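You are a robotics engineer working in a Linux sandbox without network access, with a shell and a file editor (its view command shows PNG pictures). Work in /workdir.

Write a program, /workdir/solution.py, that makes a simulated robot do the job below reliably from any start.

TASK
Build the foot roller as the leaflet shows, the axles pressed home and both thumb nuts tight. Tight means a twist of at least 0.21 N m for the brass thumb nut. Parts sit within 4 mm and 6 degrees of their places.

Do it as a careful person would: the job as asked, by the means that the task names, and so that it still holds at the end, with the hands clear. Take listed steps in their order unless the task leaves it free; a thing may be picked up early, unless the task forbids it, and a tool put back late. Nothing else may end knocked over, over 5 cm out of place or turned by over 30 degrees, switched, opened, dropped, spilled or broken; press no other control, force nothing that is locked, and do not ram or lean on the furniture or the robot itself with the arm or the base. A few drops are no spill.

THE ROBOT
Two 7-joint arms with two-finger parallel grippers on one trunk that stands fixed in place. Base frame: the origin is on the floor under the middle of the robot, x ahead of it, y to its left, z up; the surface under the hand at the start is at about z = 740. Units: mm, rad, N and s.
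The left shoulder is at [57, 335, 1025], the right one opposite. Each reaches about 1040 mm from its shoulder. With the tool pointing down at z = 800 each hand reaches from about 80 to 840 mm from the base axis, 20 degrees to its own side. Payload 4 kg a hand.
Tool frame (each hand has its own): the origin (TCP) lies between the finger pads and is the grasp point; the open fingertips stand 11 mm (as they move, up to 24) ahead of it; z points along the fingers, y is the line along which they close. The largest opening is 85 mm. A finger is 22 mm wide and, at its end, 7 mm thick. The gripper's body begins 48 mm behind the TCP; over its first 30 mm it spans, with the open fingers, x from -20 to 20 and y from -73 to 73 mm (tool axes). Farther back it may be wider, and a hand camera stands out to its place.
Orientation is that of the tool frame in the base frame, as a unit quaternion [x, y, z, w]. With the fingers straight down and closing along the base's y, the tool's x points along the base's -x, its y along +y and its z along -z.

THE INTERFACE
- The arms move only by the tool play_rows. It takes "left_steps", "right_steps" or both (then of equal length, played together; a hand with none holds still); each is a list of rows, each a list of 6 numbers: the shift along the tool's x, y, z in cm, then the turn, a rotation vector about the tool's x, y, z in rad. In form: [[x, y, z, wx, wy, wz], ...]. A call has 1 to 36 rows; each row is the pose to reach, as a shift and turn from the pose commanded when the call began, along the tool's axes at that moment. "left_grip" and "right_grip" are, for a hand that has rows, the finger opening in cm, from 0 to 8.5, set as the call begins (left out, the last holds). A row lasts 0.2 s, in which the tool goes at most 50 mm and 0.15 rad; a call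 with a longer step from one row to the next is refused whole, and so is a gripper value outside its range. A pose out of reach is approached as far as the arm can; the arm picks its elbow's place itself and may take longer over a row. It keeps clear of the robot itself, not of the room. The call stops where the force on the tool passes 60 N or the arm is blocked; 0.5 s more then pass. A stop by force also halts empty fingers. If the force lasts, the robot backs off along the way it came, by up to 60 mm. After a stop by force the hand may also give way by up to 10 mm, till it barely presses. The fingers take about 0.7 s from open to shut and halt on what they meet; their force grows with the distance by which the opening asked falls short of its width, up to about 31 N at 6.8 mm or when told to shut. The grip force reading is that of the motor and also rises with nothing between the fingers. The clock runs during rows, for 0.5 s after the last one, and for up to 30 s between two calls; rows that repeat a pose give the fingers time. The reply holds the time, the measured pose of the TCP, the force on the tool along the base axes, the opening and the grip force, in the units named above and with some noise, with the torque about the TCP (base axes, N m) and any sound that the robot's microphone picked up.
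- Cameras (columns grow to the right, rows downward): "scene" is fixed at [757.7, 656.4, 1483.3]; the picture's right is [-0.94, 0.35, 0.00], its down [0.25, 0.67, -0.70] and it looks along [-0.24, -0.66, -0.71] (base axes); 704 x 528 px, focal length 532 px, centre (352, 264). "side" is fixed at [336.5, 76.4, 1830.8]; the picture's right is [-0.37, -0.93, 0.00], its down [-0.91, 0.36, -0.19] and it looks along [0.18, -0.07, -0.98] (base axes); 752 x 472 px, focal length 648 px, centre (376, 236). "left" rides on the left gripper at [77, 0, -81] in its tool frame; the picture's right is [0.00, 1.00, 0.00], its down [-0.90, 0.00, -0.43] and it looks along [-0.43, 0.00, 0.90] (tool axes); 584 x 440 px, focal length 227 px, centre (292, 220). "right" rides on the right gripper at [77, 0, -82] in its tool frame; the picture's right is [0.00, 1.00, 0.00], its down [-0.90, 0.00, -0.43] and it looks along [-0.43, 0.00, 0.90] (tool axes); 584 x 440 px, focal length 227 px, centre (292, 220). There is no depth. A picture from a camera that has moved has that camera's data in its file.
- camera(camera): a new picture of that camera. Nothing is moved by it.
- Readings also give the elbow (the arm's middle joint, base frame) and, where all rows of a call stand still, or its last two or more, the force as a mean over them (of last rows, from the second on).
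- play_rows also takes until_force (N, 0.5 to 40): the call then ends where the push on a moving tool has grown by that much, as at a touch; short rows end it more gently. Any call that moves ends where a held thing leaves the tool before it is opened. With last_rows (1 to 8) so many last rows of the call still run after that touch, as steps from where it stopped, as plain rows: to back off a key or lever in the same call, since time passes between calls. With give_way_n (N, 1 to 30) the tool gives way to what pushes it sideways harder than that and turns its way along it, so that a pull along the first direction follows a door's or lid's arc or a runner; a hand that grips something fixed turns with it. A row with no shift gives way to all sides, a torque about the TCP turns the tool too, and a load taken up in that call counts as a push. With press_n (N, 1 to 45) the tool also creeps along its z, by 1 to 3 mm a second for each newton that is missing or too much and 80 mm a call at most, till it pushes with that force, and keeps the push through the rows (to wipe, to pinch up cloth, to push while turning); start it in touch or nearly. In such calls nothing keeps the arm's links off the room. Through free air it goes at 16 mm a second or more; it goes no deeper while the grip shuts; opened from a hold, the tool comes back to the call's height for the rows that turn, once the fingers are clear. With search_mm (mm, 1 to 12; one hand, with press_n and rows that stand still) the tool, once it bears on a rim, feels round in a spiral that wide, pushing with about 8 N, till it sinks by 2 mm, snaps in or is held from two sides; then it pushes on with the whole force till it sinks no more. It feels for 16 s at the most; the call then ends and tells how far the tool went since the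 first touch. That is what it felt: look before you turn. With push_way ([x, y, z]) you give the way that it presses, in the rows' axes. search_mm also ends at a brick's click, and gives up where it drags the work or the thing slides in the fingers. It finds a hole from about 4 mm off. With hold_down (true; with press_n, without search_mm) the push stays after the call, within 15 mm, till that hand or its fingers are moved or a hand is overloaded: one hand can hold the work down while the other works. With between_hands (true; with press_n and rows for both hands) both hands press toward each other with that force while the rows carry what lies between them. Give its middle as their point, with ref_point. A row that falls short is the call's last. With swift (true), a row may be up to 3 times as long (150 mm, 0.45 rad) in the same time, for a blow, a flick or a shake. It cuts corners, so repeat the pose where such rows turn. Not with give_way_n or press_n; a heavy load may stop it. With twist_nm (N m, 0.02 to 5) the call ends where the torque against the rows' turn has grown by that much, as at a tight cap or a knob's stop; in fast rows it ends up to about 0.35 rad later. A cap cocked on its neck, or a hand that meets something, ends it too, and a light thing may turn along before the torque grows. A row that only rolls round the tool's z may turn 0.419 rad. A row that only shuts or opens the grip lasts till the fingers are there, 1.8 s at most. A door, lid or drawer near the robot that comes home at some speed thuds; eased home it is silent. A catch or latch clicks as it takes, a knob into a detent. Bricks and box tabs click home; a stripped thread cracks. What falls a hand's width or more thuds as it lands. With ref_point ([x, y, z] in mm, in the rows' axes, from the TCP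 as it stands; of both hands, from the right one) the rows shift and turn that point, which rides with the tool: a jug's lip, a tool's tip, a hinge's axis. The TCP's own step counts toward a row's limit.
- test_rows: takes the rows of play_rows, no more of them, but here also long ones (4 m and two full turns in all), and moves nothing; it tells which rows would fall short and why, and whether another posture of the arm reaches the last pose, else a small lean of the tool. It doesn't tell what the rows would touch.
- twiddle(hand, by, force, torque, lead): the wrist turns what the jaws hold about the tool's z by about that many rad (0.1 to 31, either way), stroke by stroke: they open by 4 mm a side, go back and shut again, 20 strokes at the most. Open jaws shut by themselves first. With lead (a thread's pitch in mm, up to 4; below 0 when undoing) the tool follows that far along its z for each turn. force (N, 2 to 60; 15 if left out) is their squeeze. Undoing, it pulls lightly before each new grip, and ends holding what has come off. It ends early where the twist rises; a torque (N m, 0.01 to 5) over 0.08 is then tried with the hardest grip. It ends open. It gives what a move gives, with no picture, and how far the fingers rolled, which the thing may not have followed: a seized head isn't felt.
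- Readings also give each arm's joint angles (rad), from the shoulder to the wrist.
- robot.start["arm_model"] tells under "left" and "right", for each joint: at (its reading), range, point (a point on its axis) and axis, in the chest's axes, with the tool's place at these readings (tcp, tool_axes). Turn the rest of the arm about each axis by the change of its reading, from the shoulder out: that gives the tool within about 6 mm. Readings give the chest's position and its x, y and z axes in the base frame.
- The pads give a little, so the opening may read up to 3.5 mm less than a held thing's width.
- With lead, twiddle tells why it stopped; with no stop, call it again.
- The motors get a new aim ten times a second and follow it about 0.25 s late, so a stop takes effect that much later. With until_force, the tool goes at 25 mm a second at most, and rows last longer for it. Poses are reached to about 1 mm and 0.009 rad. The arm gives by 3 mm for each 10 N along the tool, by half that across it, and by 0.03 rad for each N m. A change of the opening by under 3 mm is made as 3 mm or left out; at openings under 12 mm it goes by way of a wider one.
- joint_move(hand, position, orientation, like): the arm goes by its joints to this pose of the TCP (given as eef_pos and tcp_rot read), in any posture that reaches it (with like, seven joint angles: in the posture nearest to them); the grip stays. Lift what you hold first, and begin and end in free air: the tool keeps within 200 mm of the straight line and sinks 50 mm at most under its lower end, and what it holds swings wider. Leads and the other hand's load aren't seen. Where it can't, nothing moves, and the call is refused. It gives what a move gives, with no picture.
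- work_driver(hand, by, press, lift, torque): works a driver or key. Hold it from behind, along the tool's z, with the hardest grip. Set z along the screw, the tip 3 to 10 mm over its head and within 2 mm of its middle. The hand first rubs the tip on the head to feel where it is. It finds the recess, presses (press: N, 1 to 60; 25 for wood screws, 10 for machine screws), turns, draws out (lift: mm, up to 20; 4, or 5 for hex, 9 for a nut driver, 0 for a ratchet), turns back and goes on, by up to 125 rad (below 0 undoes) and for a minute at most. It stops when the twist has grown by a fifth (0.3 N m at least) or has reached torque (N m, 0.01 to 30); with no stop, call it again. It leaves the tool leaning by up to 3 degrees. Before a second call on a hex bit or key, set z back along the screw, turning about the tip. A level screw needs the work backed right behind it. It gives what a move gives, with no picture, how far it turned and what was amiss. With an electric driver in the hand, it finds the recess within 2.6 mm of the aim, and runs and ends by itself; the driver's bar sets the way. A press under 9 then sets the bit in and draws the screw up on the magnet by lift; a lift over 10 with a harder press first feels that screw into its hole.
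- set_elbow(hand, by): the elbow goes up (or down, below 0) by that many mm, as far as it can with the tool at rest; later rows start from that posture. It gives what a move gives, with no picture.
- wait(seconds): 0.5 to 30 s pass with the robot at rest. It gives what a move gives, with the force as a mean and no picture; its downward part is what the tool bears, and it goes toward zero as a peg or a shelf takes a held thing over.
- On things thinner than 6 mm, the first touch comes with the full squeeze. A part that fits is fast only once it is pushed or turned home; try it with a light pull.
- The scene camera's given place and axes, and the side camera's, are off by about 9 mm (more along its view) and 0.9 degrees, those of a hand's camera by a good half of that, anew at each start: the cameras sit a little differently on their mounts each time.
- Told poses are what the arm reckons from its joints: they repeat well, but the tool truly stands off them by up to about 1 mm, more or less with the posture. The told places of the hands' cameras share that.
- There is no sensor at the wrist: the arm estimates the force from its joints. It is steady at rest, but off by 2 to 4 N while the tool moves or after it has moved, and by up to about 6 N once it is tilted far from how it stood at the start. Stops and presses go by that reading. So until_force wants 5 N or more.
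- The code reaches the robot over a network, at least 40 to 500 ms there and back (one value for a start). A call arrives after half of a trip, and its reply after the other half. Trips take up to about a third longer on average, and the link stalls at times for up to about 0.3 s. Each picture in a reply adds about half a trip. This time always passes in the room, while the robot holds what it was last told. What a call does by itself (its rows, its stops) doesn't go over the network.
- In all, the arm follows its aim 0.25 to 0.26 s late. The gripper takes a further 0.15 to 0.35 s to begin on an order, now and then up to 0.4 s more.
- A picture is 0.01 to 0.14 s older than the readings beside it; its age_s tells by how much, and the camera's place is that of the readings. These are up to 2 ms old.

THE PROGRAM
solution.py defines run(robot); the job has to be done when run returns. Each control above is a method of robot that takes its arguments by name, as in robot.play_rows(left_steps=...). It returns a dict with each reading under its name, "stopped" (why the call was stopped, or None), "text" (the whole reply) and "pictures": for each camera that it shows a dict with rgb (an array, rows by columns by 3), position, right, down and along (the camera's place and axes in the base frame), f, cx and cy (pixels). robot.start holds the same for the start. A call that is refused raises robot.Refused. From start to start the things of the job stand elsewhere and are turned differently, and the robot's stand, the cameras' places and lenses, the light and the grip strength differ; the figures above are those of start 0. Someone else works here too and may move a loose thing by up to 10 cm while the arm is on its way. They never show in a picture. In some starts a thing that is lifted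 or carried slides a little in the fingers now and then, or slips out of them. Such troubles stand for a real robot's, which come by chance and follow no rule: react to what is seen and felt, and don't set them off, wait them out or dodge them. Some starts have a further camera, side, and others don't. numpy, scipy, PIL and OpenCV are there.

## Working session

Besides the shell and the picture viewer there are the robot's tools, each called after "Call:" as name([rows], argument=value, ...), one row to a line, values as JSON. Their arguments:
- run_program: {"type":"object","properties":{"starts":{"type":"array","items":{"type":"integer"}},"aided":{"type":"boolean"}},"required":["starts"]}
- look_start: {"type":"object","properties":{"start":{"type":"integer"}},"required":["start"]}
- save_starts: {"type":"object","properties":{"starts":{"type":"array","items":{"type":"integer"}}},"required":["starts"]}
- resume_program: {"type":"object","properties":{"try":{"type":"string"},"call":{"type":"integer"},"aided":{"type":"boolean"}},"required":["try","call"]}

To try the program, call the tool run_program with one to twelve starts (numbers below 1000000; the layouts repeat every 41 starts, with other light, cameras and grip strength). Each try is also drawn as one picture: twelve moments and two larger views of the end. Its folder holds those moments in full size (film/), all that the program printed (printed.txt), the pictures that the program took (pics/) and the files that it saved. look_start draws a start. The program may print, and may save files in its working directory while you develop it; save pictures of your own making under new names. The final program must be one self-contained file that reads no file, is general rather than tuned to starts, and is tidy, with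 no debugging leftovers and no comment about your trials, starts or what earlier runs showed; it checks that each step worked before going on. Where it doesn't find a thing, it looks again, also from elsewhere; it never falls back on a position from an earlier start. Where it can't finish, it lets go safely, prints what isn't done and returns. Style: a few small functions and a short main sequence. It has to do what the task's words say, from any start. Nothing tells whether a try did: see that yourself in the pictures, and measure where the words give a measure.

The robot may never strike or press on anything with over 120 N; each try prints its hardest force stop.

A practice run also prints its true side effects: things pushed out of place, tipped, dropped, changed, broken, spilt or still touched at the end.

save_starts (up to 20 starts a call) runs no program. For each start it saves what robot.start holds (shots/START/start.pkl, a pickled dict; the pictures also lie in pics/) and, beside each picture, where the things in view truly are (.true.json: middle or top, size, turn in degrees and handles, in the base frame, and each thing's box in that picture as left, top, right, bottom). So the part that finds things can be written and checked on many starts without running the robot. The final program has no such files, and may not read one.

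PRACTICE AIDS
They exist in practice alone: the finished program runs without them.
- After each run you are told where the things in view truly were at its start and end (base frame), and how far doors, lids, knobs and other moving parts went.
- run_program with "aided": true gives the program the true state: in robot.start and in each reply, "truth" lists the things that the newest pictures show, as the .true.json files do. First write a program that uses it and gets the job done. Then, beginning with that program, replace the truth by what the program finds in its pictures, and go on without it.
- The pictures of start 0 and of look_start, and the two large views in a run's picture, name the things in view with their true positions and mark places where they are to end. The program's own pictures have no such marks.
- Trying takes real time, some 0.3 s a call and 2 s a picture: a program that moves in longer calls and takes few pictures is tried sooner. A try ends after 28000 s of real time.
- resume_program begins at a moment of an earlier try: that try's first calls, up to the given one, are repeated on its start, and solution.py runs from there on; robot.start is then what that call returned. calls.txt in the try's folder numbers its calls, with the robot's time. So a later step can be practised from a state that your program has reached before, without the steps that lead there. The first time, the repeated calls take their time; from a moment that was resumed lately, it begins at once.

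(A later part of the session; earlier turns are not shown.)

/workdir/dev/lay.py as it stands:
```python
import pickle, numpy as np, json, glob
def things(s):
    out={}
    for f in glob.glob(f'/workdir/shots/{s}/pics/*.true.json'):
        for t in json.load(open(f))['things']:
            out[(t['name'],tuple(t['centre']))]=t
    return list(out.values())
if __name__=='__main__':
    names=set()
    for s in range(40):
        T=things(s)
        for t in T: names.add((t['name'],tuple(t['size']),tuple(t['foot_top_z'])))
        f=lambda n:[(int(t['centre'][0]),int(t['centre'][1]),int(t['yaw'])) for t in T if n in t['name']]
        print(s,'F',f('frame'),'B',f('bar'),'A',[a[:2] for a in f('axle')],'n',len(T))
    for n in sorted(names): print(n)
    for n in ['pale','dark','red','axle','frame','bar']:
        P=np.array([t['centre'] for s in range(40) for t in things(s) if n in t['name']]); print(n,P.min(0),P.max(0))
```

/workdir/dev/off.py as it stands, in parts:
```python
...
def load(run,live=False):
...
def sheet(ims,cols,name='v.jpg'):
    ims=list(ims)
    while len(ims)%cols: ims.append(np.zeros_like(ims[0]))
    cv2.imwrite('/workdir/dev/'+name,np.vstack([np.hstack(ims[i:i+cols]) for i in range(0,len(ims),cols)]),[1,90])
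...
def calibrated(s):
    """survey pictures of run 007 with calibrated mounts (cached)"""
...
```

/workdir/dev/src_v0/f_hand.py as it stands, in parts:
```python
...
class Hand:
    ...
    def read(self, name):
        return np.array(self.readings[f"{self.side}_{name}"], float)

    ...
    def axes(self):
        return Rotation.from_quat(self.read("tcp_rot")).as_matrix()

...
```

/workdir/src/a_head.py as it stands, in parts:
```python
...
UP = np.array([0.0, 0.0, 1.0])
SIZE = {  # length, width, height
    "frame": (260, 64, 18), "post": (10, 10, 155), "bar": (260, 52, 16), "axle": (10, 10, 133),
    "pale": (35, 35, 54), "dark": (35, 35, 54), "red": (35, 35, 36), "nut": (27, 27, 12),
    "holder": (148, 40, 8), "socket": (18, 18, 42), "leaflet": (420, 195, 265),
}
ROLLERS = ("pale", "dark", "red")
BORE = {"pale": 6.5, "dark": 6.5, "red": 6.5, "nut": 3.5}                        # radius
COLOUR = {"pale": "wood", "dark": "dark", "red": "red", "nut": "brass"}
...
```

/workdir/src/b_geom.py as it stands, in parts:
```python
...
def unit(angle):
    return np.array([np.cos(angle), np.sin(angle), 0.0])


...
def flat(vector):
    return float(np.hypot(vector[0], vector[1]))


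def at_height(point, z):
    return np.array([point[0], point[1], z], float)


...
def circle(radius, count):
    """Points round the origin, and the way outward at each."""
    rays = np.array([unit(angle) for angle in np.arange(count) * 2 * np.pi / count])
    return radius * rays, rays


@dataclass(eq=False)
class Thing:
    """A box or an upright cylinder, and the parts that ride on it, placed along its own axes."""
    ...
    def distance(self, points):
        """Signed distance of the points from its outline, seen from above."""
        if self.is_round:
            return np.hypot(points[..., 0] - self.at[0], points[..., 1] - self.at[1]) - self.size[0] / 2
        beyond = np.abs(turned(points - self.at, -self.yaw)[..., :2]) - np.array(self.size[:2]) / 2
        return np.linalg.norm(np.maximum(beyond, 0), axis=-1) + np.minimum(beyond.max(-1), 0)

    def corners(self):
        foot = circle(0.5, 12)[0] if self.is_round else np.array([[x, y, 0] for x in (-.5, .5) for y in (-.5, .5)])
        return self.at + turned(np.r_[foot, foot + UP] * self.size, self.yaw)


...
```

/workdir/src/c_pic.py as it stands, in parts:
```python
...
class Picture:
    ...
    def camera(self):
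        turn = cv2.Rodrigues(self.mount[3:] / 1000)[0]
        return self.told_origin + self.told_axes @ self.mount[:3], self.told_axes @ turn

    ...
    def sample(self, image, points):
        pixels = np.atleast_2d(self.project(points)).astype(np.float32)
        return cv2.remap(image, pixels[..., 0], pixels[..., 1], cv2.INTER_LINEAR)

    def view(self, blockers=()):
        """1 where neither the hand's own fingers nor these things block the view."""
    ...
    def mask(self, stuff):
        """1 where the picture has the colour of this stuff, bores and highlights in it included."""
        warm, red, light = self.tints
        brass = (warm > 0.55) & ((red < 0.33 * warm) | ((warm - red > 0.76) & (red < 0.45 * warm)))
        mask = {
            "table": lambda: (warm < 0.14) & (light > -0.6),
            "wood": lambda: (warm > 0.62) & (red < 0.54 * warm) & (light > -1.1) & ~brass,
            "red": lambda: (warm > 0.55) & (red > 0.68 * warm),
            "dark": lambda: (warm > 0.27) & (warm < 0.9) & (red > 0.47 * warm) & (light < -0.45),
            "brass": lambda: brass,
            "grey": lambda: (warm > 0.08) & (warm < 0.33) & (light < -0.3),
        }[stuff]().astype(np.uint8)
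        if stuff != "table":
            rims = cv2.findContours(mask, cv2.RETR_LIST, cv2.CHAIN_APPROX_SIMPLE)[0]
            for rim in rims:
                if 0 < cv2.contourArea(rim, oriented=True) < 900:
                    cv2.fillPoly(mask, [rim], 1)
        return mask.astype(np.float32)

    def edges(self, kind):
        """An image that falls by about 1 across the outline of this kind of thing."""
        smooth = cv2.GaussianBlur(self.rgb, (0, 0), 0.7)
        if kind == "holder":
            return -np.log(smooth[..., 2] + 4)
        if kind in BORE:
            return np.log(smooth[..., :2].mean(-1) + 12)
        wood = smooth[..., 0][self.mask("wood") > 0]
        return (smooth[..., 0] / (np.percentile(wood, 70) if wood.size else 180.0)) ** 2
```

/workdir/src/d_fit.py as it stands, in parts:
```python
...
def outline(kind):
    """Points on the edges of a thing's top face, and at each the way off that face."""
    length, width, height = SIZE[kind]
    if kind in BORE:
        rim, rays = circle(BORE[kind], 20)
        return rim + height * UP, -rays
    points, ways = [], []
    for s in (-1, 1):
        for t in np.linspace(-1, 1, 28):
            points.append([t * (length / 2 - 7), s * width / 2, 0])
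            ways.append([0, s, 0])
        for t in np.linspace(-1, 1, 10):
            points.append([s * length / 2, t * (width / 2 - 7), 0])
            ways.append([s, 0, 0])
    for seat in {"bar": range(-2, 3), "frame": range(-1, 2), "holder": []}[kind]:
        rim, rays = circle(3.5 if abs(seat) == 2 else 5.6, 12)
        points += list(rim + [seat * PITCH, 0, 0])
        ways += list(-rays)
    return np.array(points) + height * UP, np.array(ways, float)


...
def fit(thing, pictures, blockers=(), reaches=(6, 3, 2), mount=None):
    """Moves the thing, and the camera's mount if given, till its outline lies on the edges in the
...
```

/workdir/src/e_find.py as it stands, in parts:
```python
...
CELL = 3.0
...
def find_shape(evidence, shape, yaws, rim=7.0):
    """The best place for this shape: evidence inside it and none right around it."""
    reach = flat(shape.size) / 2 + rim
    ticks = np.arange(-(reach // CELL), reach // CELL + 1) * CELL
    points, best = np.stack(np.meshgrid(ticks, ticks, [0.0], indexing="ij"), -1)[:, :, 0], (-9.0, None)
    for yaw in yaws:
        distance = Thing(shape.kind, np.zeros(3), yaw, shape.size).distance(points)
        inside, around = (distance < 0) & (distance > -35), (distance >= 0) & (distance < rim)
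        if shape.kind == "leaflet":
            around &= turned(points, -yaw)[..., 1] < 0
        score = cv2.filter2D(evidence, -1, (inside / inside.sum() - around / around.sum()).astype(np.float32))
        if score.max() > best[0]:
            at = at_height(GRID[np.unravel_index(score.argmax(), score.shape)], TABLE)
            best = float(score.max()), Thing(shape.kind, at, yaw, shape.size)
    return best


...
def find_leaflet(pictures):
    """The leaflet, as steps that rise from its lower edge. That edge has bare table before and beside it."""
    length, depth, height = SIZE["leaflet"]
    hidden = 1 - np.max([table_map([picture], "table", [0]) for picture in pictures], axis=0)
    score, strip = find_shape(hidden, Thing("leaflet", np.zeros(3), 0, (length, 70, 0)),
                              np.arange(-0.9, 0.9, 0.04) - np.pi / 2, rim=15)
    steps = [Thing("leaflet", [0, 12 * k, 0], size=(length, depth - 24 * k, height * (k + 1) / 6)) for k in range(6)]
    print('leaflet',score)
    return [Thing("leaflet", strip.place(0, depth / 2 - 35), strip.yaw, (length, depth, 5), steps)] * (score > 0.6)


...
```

View /workdir/dev/v.jpg

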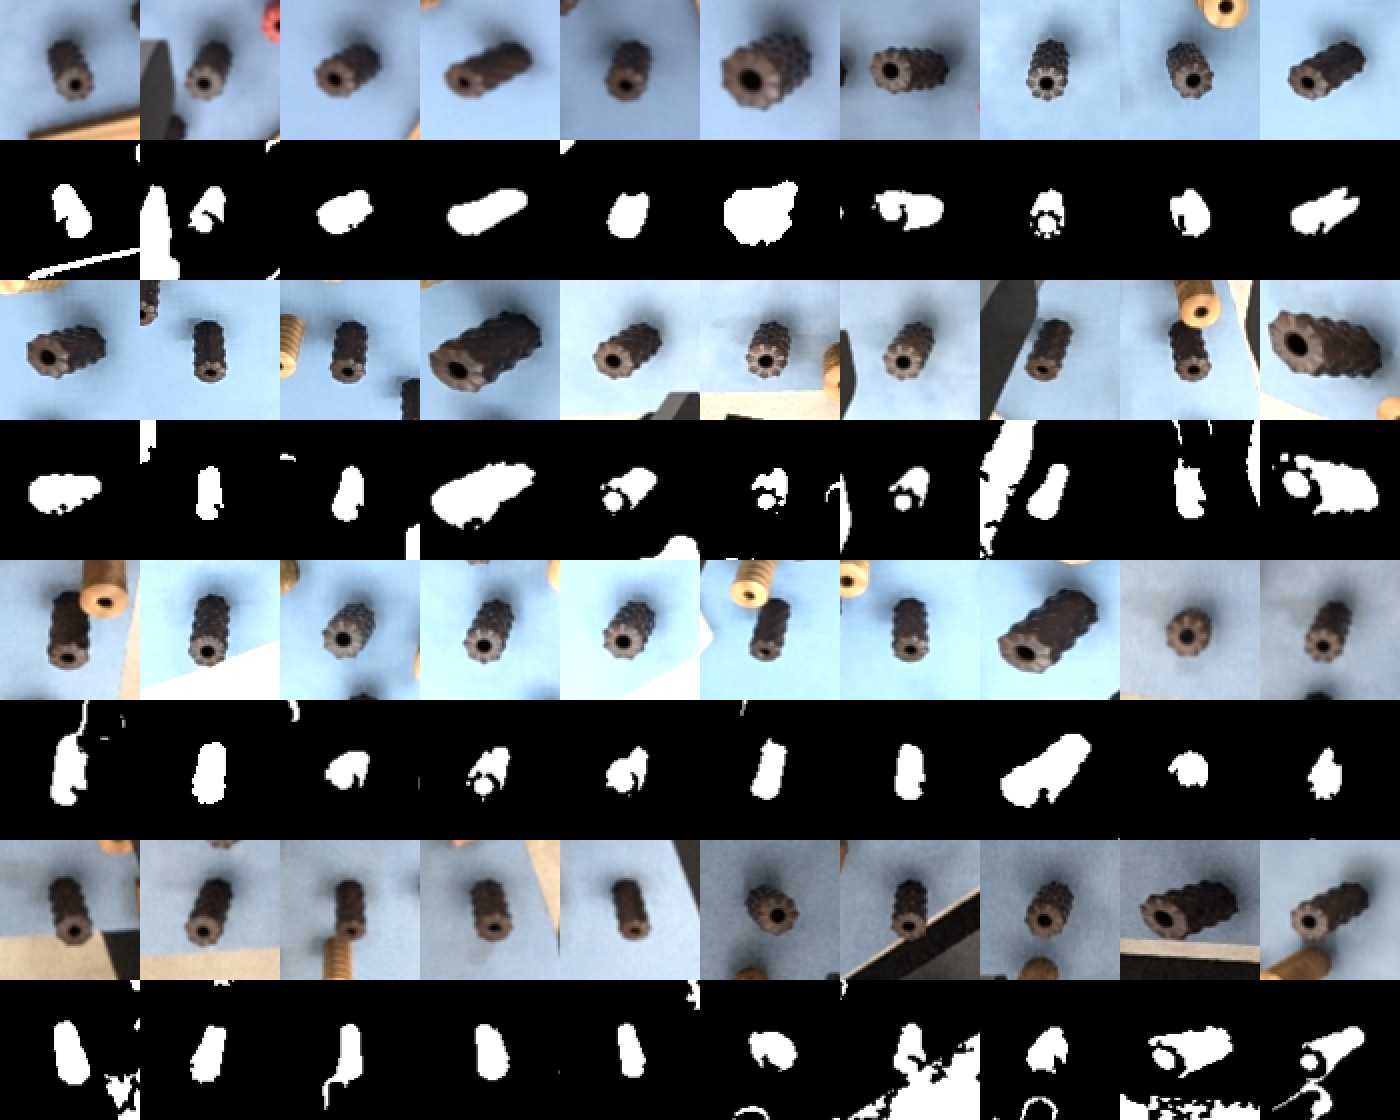

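```bash
cd /workdir && python3 - <<'E'
s=open('src/c_pic.py').read()
s=s.replace('''(warm > 0.27) & (warm < 0.9) & (red > 0.47 * warm) & (light < -0.45),''','''(warm < 0.9) & ((light < -1.1) | (warm > 0.25) & (red > 0.53 * warm) & (light < -0.1)),''')
open('src/c_pic.py','w').write(s)
s=open('src/e_find.py').read()
s=s.replace("inside, around = (distance < 0) & (distance > -35), (distance >= 0) & (distance < rim)","inside, around = distance < -1.5, (distance >= 0) & (distance < rim)")
s=s.replace("    print('leaflet',score)\n","")
open('src/e_find.py','w').write(s)
s=open('dev/t2.py').read()
s=s.replace("    F=[]\n","    F=[]; bl+=H[:1]\n")
open('dev/t2.py','w').write(s)
E
python3 dev/t2.py | grep -v -E "pale|red"
cat > dev/t4.py <<'E'
import sys,time; sys.path.insert(0,'/workdir/dev')
from off import *
rng=np.random.default_rng(0)
for s in (1,2,6,9,29,34):
    P=calibrated(s); T=truth_of(s); res={}
    for p in P:
        for t in T:
            k=t['name'].split()[0]
            if k not in ROLLERS: continue
            c=at_height(t['centre'],740); og=p.camera()[0]; d=c+SIZE[k][2]*UP-og
            if np.linalg.norm(d)>330 or flat(d)>0.9*-d[2]: continue
            th=Thing(k,c+at_height(rng.normal(0,2,2),0))
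            m,n=fit(th,[p],reaches=(4,2,2))
            if n==20: res.setdefault(k,[]).append((m,flat(th.at-c)))
    print(s,{k:(len(v),np.percentile(np.array(v)[:,0],[0,10,50]),np.percentile(np.array(v)[:,1],[50,90,100])) for k,v in res.items()})
    ax=np.array([t['centre'] for t in T if 'axle' in t['name']]); c=at_height(ax.mean(0),740); yaw=np.arctan2(*(ax[0]-ax[2])[1::-1]) if len(ax)==3 else 0
    out=[]
    for p in P[10:]:
        h=Thing('holder',c+[2,-2,0],yaw+.02); m,n=fit(h,[p])
        if n>40: out.append((m,n,(h.at-c)[:2].round(1).tolist(),int(1000*(h.yaw-yaw))))
    print('   holder',out)
P8,m8=load('008_start0'); m8['right'][:]=[-4.29,-5.07,1.3,-2.56,-4.35,-5.61]
for i in (0,1,8,9,16,17,3,19):
    h=Thing('holder',[586,-370,740],np.radians(83.4)); t0=time.time(); print(i,fit(h,[P8[i]]),h.at,np.degrees(h.yaw).round(2),round(time.time()-t0,2))
E
python3 dev/t4.py
```

```text
   dark [(0.86, 1), (0.86, 1), (0.85, 2), (0.82, 1), (0.35, 99), (0.28, 76), (0.22, 99)]
   nut [(0.96, 99), (0.93, 99)]
1 ['bar', 'frame'] [(0.81, array([ 0.67, -2.33])), (0.17, array([-206.33,  285.67]))] [1.02 1.7  1.16 1.7 ]
   dark [(0.9, 2), (0.89, 2), (0.87, 3), (0.83, 1), (0.75, 99), (0.73, 99)]
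   nut [(0.97, 99), (0.94, 99)]
2 ['bar', 'frame'] [(0.77, array([2.  , 2.67])), (0.2, array([-118.  ,  680.67]))] [0.92 1.65 1.13 1.53]
   dark [(0.87, 1), (0.85, 1), (0.8, 2), (0.62, 2), (0.58, 99), (0.25, 99)]
   nut [(0.98, 99), (0.97, 99)]
6 ['bar', 'frame'] [(0.81, array([-1.33,  0.33])), (0.14, array([-403.33,  678.33]))] [0.95 1.72 1.12 1.55]
   dark [(0.84, 1), (0.82, 2), (0.82, 0), (0.81, 1)]
   nut [(0.93, 99), (0.9, 99)]
9 ['bar', 'frame'] [(0.7, array([-2., -1.])), (0.17, array([-32., 569.]))] [0.88 1.67 1.09 1.51]
   dark [(0.86, 1), (0.85, 1), (0.81, 1), (0.8, 3), (0.38, 99), (0.29, 99), (0.21, 99)]
   nut [(0.97, 99), (0.95, 99)]
29 ['bar', 'frame'] [(0.69, array([-1.33,  1.  ])), (0.21, array([-25.33, 190.  ]))] [0.88 1.67 1.09 1.51]
   dark [(0.89, 1), (0.89, 2), (0.84, 1), (0.71, 0), (0.61, 99), (0.35, 34)]
   nut [(0.93, 99), (0.92, 99)]
34 ['bar', 'frame'] [(0.7, array([ 0.67, -1.  ])), (0.14, array([378.67, 803.  ]))] [0.86 1.65 1.1  1.55]
1 {'dark': (20, array([6. , 6.9, 8. ]), array([1.31, 3.05, 3.06])), 'red': (6, array([5. , 6.5, 9. ]), array([1.79, 2.25, 2.52]))}
   holder [(61, 76, [0.1, -1.2], -7), (70, 76, [0.3, 0.2], -1), (36, 47, [2.2, -0.2], 0), (37, 53, [1.3, 1.7], -4)]
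2 {'pale': (17, array([4., 7., 8.]), array([1.94, 2.77, 4.1 ])), 'dark': (7, array([ 8. ,  8.6, 10. ]), array([1.85, 2.66, 2.74]))}
   holder [(45, 65, [1.2, -0.3], 6), (63, 76, [1.5, 0.7], -3), (57, 68, [0.8, 0.3], 6), (41, 76, [1.5, 0.8], 4), (43, 76, [2.6, 0.1], 9), (38, 56, [3.1, 1.0], 2)]
6 {'pale': (13, array([6. , 6.2, 8. ]), array([2.02, 2.75, 2.95]))}
   holder [(38, 66, [1.1, -1.4], 2), (68, 76, [-0.5, -0.8], -2), (72, 76, [-0.3, 0.2], 1), (45, 64, [0.2, 0.4], 3), (34, 47, [1.1, 0.6], 3), (37, 47, [1.6, 0.2], 2), (45, 70, [0.2, 1.1], 0)]
9 {'pale': (14, array([7. , 7. , 7.5]), array([1.5 , 2.75, 3.18])), 'red': (3, array([8., 8., 8.]), array([2.  , 2.01, 2.02]))}
   holder [(59, 76, [-0.6, -1.0], 15), (60, 76, [0.4, 0.2], -3), (44, 48, [-0.2, -0.4], 0), (41, 76, [0.4, -0.2], 12), (32, 49, [0.3, -1.3], 9), (45, 76, [0.4, -1.0], 18), (41, 71, [1.9, -1.4], 3)]
29 {'pale': (1, array([8., 8., 8.]), array([0.77, 0.77, 0.77])), 'red': (3, array([6. , 6.2, 7. ]), array([2.8 , 3.14, 3.23]))}
   holder [(43, 57, [0.6, -1.8], 5), (71, 76, [-0.1, -2.4], 1), (64, 76, [-0.1, 0.0], 4), (45, 72, [0.9, 0.1], 4), (38, 55, [1.2, -0.2], 5)]
34 {'pale': (2, array([7. , 7.2, 8. ]), array([1.35, 1.59, 1.65])), 'dark': (1, array([4., 4., 4.]), array([3.16, 3.16, 3.16]))}
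   holder [(67, 76, [-0.9, -0.4], 0), (60, 76, [-0.5, 0.8], -2), (56, 76, [0.3, 0.0], 10), (27, 67, [0.0, -1.6], 26), (34, 53, [2.7, -1.4], 3), (49, 76, [1.5, 0.5], 12)]
0 (54, 76) [ 585.71 -371.71  740.  ] 82.46 0.01
1 (48, 76) [ 586.47 -371.5   740.  ] 82.44 0.01
8 (64, 76) [ 585.3  -372.18  740.  ] 82.19 0.01
9 (43, 76) [ 585.65 -372.47  740.  ] 83.48 0.01
16 (64, 76) [ 584.91 -372.91  740.  ] 82.44 0.01
17 (43, 67) [ 584.75 -374.78  740.  ] 82.49 0.01
3 (70, 76) [ 585.63 -371.88  740.  ] 82.27 0.01
19 (75, 76) [ 584.93 -372.93  740.  ] 82.23 0.01
```

```bash
cd /workdir && cat > dev/t5.py <<'E'
import sys,time; sys.path.insert(0,'/workdir/dev')
from off import *
P8,m8=load('008_start0'); m8['right'][:]=[-4.29,-5.07,1.3,-2.56,-4.35,-5.61]
P,m=load('009_start0'); m['right'][:]=m8['right']
P11,m11=load('011_start0'); m11['right'][:]=m8['right']
def rect(p,c,z,half=22,res=7):
    a=np.arange(-half,half,1/res)
    pts=at_height(c,z)+a[None,:,None]*unit(0)+a[:,None,None]*unit(np.pi/2)
    im=cv2.convertScaleAbs(p.sample(p.rgb,pts)[:,:,::-1],alpha=1.5).copy()
    for r in (3.5,7,17.5): cv2.circle(im,(half*res,half*res),int(r*res),(0,255,255),1)
    return im
sheet([rect(P8[5],(609,52),794),rect(P8[12],(513,254),794),rect(P8[12],(466,186),794),rect(P8[2],(569,-152),776),rect(P[32],(569,-152),776),
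  rect(P[33],(569,-152),776),rect(P[32],(580,-14),794),rect(P[37],(348,-344),776),rect(P11[6],(678,-276.5),752),rect(P11[7],P11[7].tcp,P11[7].tcp[2]-14)],5)
E
python3 dev/t5.py; cp dev/v.jpg dev/v2.jpg; python3 dev/t2.py >/dev/null
```

```text
(no output)
```

View /workdir/dev/v2.jpg

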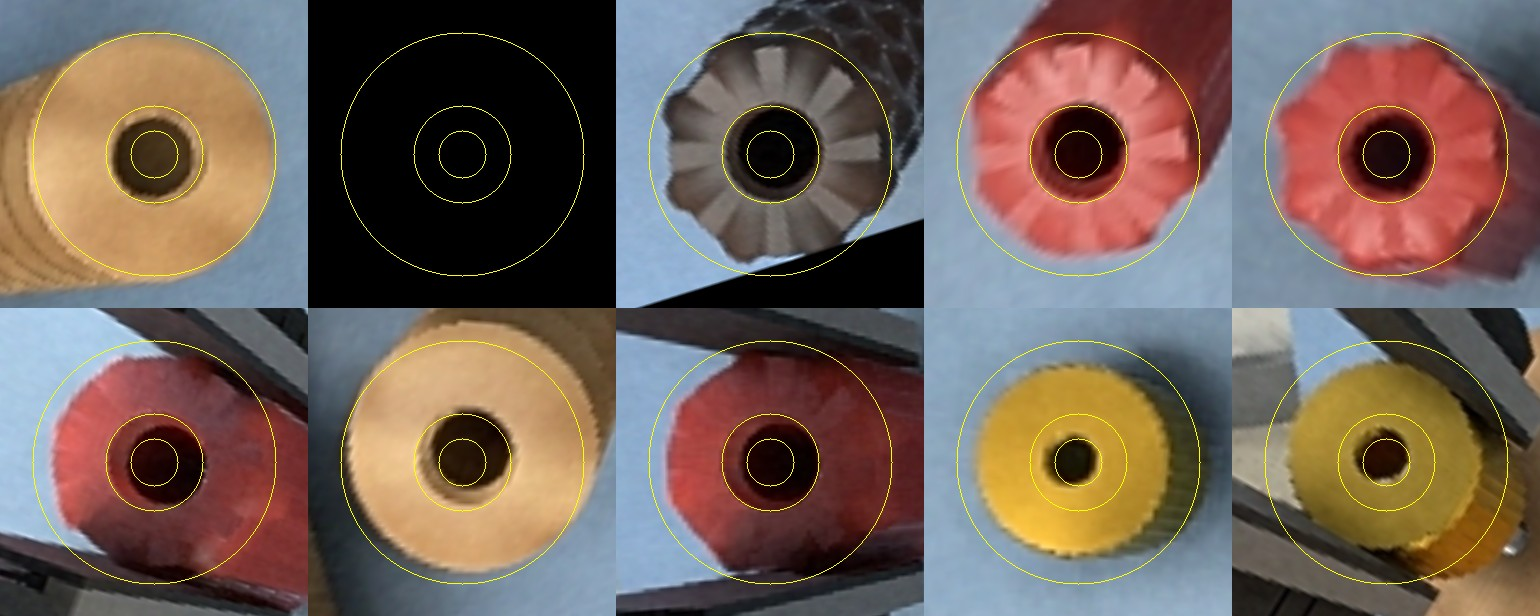

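View /workdir/dev/v.jpg

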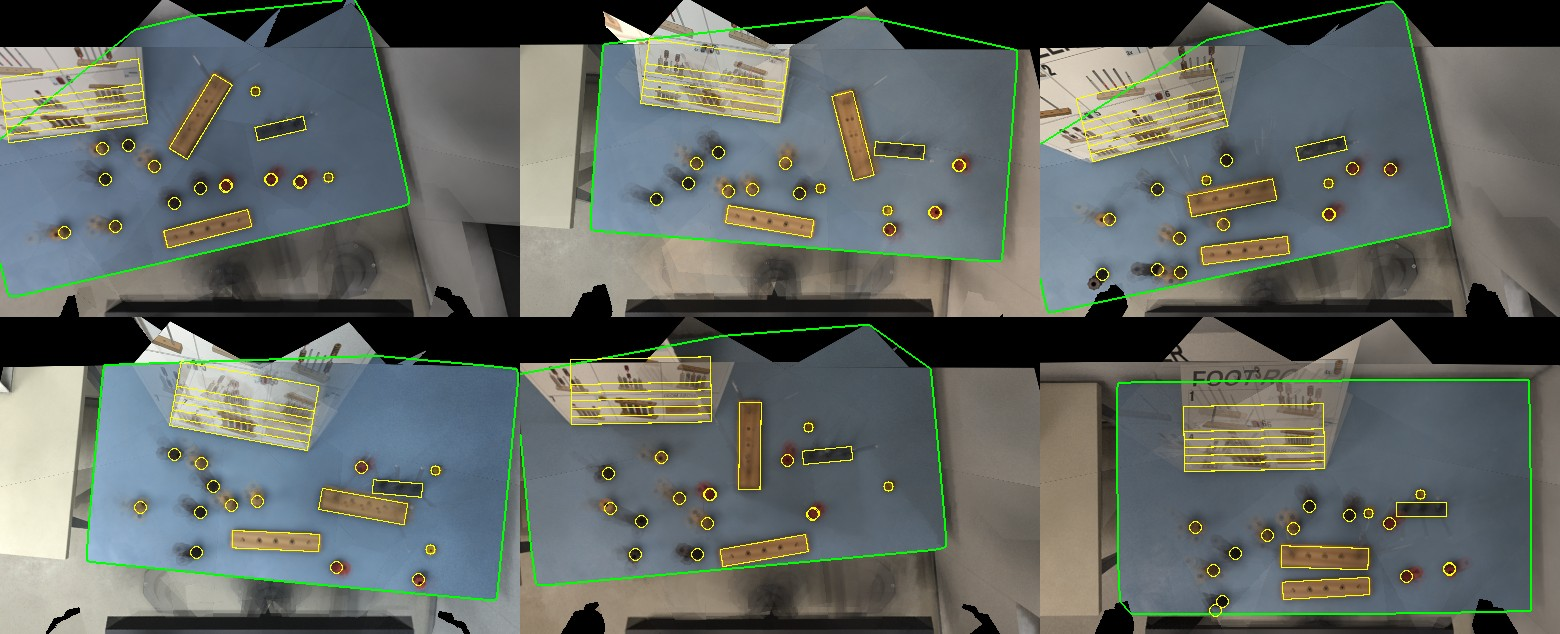

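```bash
cd /workdir && python3 - <<'E'
s=open('src/c_pic.py').read()
s=s.replace('''(warm < 0.9) & ((light < -1.1) | (warm > 0.25) & (red > 0.53 * warm) & (light < -0.1)),''','''(warm < 0.9) & (red < 0.52) & ((light < -1.1) | (red > np.maximum(0.53 * warm, 0.15)) & (light < -0.1)),''')
s=s.replace('''            return np.log(smooth[..., :2].mean(-1) + 12)''','''            return smooth[..., 0] / (cv2.dilate(smooth[..., 0], np.ones((21, 21))) + 5)''')
open('src/c_pic.py','w').write(s)
s=open('src/d_fit.py').read()
s=s.replace('''        rim, rays = circle(BORE[kind], 20)
        return rim + height * UP, -rays''','''        radius, chamfer = BORE[kind]
        rim, rays = circle(radius, 20)
        return rim + (height - chamfer) * UP, -rays''')
open('src/d_fit.py','w').write(s)
s=open('src/a_head.py').read()
s=s.replace('''BORE = {"pale": 6.5, "dark": 6.5, "red": 6.5, "nut": 3.5}                        # radius''','''BORE = {"pale": (5.8, 1.4), "dark": (5.8, 1.4), "red": (5.8, 1.4), "nut": (3.1, 0.5)}  # radius, chamfer''')
open('src/a_head.py','w').write(s)
E
python3 dev/t2.py | grep -E "dark"; python3 dev/t4.py | grep -E "^[0-9]+ \{"; cat > dev/t6.py <<'E'
import sys,time; sys.path.insert(0,'/workdir/dev')
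from off import *
P,m=load('009_start0'); m['right'][:]=[-4.29,-5.07,1.3,-2.56,-4.35,-5.61]
L=[p for p in P if p.side=='left']
f=Thing('bar',[363.3,-111.8,740],np.radians(81.3)); print(fit(f,L[4:30],mount=m['left'],reaches=(10,6,3,2,2)),m['left'],f.at)
P11,m11=load('011_start0'); m11['right'][:]=m['right']
kinds=['pale']*4+['dark']*4+['red']*3
for i in range(1,11):
    k=kinds[i]; over=(0,5,-8,8)[i%4]; a,b,c=P[4*i:4*i+3]; o=[]
    th=Thing(k,at_height(b.tcp,740))
    for p in (a,b):
        r=fit(th,[p]); o.append((r,(th.at-b.tcp)[:2].round(2)))
    off=b.axes.T@(th.at-b.tcp); th=Thing(k,c.tcp+c.axes@off); r=fit(th,[c]); print(k,o,r,c.axes.T@(th.at-c.tcp)-off)
th=Thing('nut',[679,-276,740]); print(fit(th,[P11[6]]),th.at)
for i in(7,8):
    p=P11[i]; th=Thing('nut',p.tcp-26.2*UP); print(fit(th,[p]),p.axes.T@(th.at-p.tcp))
E
python3 dev/t6.py
```

```text
   dark [(0.9, 1), (0.89, 1), (0.88, 2), (0.85, 1)]
   dark [(0.92, 2), (0.92, 2), (0.89, 3), (0.86, 1), (0.59, 99), (0.41, 99)]
   dark [(0.89, 1), (0.87, 1), (0.82, 3), (0.63, 2), (0.28, 99), (0.24, 99)]
   dark [(0.88, 1), (0.85, 0), (0.84, 2), (0.84, 1)]
   dark [(0.87, 1), (0.85, 1), (0.82, 1), (0.81, 3), (0.33, 99), (0.24, 99)]
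   dark [(0.92, 1), (0.9, 2), (0.86, 1), (0.71, 0), (0.35, 34)]
1 {'dark': (20, array([ 9. , 13.6, 19.5]), array([0.61, 1.52, 1.93])), 'red': (6, array([ 7. , 12.5, 20. ]), array([0.97, 1.08, 1.13]))}
2 {'pale': (17, array([17. , 19.6, 20. ]), array([1.5 , 2.18, 2.4 ])), 'dark': (7, array([14., 17., 20.]), array([1.58, 2.67, 2.84]))}
6 {'pale': (13, array([18. , 19.2, 20. ]), array([0.68, 1.21, 1.44]))}
9 {'pale': (14, array([19., 20., 20.]), array([0.48, 0.65, 0.66])), 'red': (3, array([20., 20., 20.]), array([0.57, 1.31, 1.49]))}
29 {'pale': (1, array([19., 19., 19.]), array([1.58, 1.58, 1.58])), 'dark': (1, array([12., 12., 12.]), array([0.51, 0.51, 0.51])), 'red': (2, array([18. , 18.2, 19. ]), array([1.38, 1.57, 1.61]))}
34 {'pale': (2, array([20., 20., 20.]), array([0.64, 0.77, 0.81])), 'dark': (1, array([7., 7., 7.]), array([0.85, 0.85, 0.85]))}
(1057, 1097) [-0.97  1.34  8.96  2.35  2.78 -3.68] [ 363.53 -111.34  740.  ]
pale [((20, 20), array([-0.97,  0.19])), ((17, 20), array([-1.14, -0.24]))] (20, 20) [ 0.14 -0.12 -0.  ]
pale [((16, 20), array([-0.91,  0.97])), ((20, 20), array([-0.92, -0.46]))] (20, 20) [0.13 0.13 0.  ]
pale [((19, 20), array([-0.58,  1.23])), ((16, 20), array([-0.76,  0.25]))] (16, 20) [-0.21  0.13  0.  ]
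dark [((15, 20), array([-0.94,  0.26])), ((14, 20), array([-1.18,  0.2 ]))] (20, 20) [ 0.09 -0.35 -0.  ]
dark [((15, 20), array([-0.57,  0.79])), ((9, 20), array([-0.99,  1.26]))] (16, 20) [-0.    1.46 -0.01]
dark [((14, 20), array([-1.54, -0.3 ])), ((14, 20), array([-1.34,  0.11]))] (18, 20) [-0.22 -0.58 -0.  ]
dark [((16, 20), array([-1.55,  1.03])), ((8, 20), array([-2.52,  1.82]))] (18, 20) [ 1.94  1.51 -0.  ]
red [((16, 20), array([-0.09,  0.01])), ((20, 20), array([ 0.25, -0.16]))] (20, 20) [-0.07 -0.62  0.  ]
red [((18, 20), array([-0.12, -0.5 ])), ((19, 20), array([ 0.1 , -0.46]))] (20, 20) [ 0.4  -0.36 -0.  ]
red [((20, 20), array([ 0.23, -0.98])), ((17, 20), array([ 0.07, -1.32]))] (17, 20) [ 0.24 -0.27  0.  ]
(14, 20) [ 676.97 -276.87  740.  ]
(11, 20) [-1.21  0.82 26.2 ]
(11, 20) [-1.11  0.85 26.2 ]
```

```bash
cd /workdir && python3 - <<'E'
s=open('src/c_pic.py').read()
s=s.replace('''        if kind in BORE:
            return smooth[..., 0] / (cv2.dilate(smooth[..., 0], np.ones((21, 21))) + 5)
''','')
open('src/c_pic.py','w').write(s)
s=open('src/d_fit.py').read()
s=s.replace('''    if kind in BORE:
        radius, chamfer = BORE[kind]
        rim, rays = circle(radius, 20)
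        return rim + (height - chamfer) * UP, -rays
''','')
s+='''def fit_bore(thing, picture, reach=9.0):
    """Centres an upright roller or nut on its dark bore. Tells whether there is such a one near."""
    (radius, chamfer), cell = BORE[thing.kind], 0.2
    spots = patch(reach + radius + 7, cell) + at_height(thing.at, thing.top - chamfer)
    shade = np.log(picture.sample(picture.rgb[..., 0], spots) + 15)
    away = np.linalg.norm(patch(radius + 2.5, cell), axis=-1)
    inner, outer = (away > radius - 2.5) & (away < radius), (away >= radius) & (away < radius + 2.5)
    score = cv2.filter2D(shade, -1, (outer / outer.sum() - inner / inner.sum()).astype(np.float32))
    score[thing.distance(spots) + thing.size[0] / 2 > reach] = -1
    middle = spots[np.unravel_index(score.argmax(), score.shape)]
    face = middle + circle(radius + 4, 16)[0]
    colour = picture.sample(picture.mask(COLOUR[thing.kind]), face).mean()
    thing.dbg = round(float(score.max()),2), round(float(colour),2)
    found = score.max() > 0.2 and colour > 0.4
    if found:
        thing.at = at_height(middle, thing.at[2])
    return found


'''
open('src/d_fit.py','w').write(s)
s=open('src/b_geom.py').read()
s=s.replace('''@dataclass(eq=False)''','''def patch(reach, cell):
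    """A level square of points round the origin."""
    ticks = np.arange(-(reach // cell), reach // cell + 1) * cell
    return np.stack(np.meshgrid(ticks, ticks, [0.0], indexing="ij"), -1)[:, :, 0]


@dataclass(eq=False)''')
open('src/b_geom.py','w').write(s)
s=open('src/e_find.py').read()
s=s.replace('''    reach = flat(shape.size) / 2 + rim
    ticks = np.arange(-(reach // CELL), reach // CELL + 1) * CELL
    points, best = np.stack(np.meshgrid(ticks, ticks, [0.0], indexing="ij"), -1)[:, :, 0], (-9.0, None)
''','''    points, best = patch(flat(shape.size) / 2 + rim, CELL), (-9.0, None)
''')
open('src/e_find.py','w').write(s)
s=open('dev/t6.py').read()
s=s.replace("r=fit(th,[p]);","fit_bore(th,p); r=th.dbg;").replace("r=fit(th,[c]);","fit_bore(th,c); r=th.dbg;").replace("fit(th,[P11[6]])","fit_bore(th,P11[6]),th.dbg").replace("print(fit(th,[p])","print(fit_bore(th,p),th.dbg")
open('dev/t6.py','w').write(s)
s=open('dev/t4.py').read()
s=s.replace("m,n=fit(th,[p],reaches=(4,2,2))","fit_bore(th,p); m=th.dbg[0]; n=20*(p.sample(p.view(),th.corners()).min()>.9)").replace("append((m,flat(th.at-c)))","append((m,flat(th.at-c),th.dbg[1]))").replace("[50,90,100]))","[50,90,100]),np.min(np.array(v)[:,2]))")
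open('dev/t4.py','w').write(s)
E
python3 dev/t6.py;  python3 dev/t4.py | grep -E "^[0-9]+ \{"
```

```text
(1057, 1097) [-0.97  1.34  8.96  2.35  2.78 -3.68] [ 363.53 -111.34  740.  ]
pale [((0.84, 1.0), array([-1.2,  0.2])), ((0.83, 1.0), array([-1.4, -0.2]))] (0.78, 1.0) [ 0.19 -0.06 -0.  ]
pale [((0.87, 1.0), array([-1.,  1.])), ((0.82, 1.0), array([-1.2, -0.4]))] (0.81, 1.0) [0.31 0.32 0.  ]
pale [((0.84, 1.0), array([-0.8,  1.2])), ((0.8, 1.0), array([-1. ,  0.4]))] (0.75, 1.0) [-0.13  0.25  0.  ]
dark [((1.05, 1.0), array([-1. ,  0.4])), ((0.89, 0.94), array([-1.4,  0.4]))] (0.65, 1.0) [ 0.13 -0.25 -0.  ]
dark [((1.03, 1.0), array([-0.6,  0.8])), ((0.87, 1.0), array([-1. ,  0.4]))] (0.7, 1.0) [-0.45  0.56 -0.  ]
dark [((1.01, 1.0), array([-1.6,  0. ])), ((0.9, 1.0), array([-1.8,  0.4]))] (0.66, 1.0) [ 0.13 -0.25 -0.  ]
dark [((1.04, 1.0), array([-1.2,  1. ])), ((1.08, 1.0), array([-1.6,  0.4]))] (0.72, 1.0) [ 0.42  0.71 -0.  ]
red [((0.96, 1.0), array([-0.2, -0.2])), ((0.85, 1.0), array([ 0.2, -0.2]))] (0.71, 1.0) [-0.18 -0.57  0.  ]
red [((0.99, 1.0), array([-0.2, -0.6])), ((0.85, 1.0), array([ 0. , -0.4]))] (0.78, 1.0) [ 0.51 -0.37 -0.01]
red [((0.82, 1.0), array([ 0.2, -1. ])), ((0.68, 1.0), array([ 0. , -1.4]))] (0.67, 1.0) [ 0.13 -0.25  0.  ]
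True (1.33, 1.0) [ 676.8 -276.8  740. ]
True (0.93, 1.0) [-1.51  0.44 26.2 ]
True (1.37, 1.0) [-1.29  0.56 26.2 ]
1 {'dark': (19, array([0.34, 0.46, 0.69]), array([0.65, 1.12, 1.34]), np.float64(1.0)), 'red': (6, array([0.34, 0.44, 0.64]), array([0.98, 1.24, 1.38]), np.float64(1.0))}
2 {'pale': (16, array([0.59, 0.67, 0.82]), array([1.67, 2.26, 2.51]), np.float64(1.0)), 'dark': (7, array([0.62, 0.63, 0.74]), array([1.42, 2.57, 2.62]), np.float64(1.0))}
6 {'pale': (13, array([0.69, 0.72, 0.82]), array([0.65, 1.2 , 1.36]), np.float64(1.0))}
9 {'pale': (13, array([0.6 , 0.68, 0.79]), array([0.52, 0.69, 0.75]), np.float64(1.0)), 'red': (3, array([0.6 , 0.63, 0.73]), array([0.78, 1.38, 1.53]), np.float64(1.0))}
29 {'pale': (1, array([0.62, 0.62, 0.62]), array([1.35, 1.35, 1.35]), np.float64(1.0)), 'red': (2, array([0.59, 0.59, 0.59]), array([1.26, 1.45, 1.5 ]), np.float64(1.0))}
34 {'pale': (1, array([0.86, 0.86, 0.86]), array([0.56, 0.56, 0.56]), np.float64(1.0)), 'dark': (1, array([0.7, 0.7, 0.7]), array([0.18, 0.18, 0.18]), np.float64(1.0))}
```

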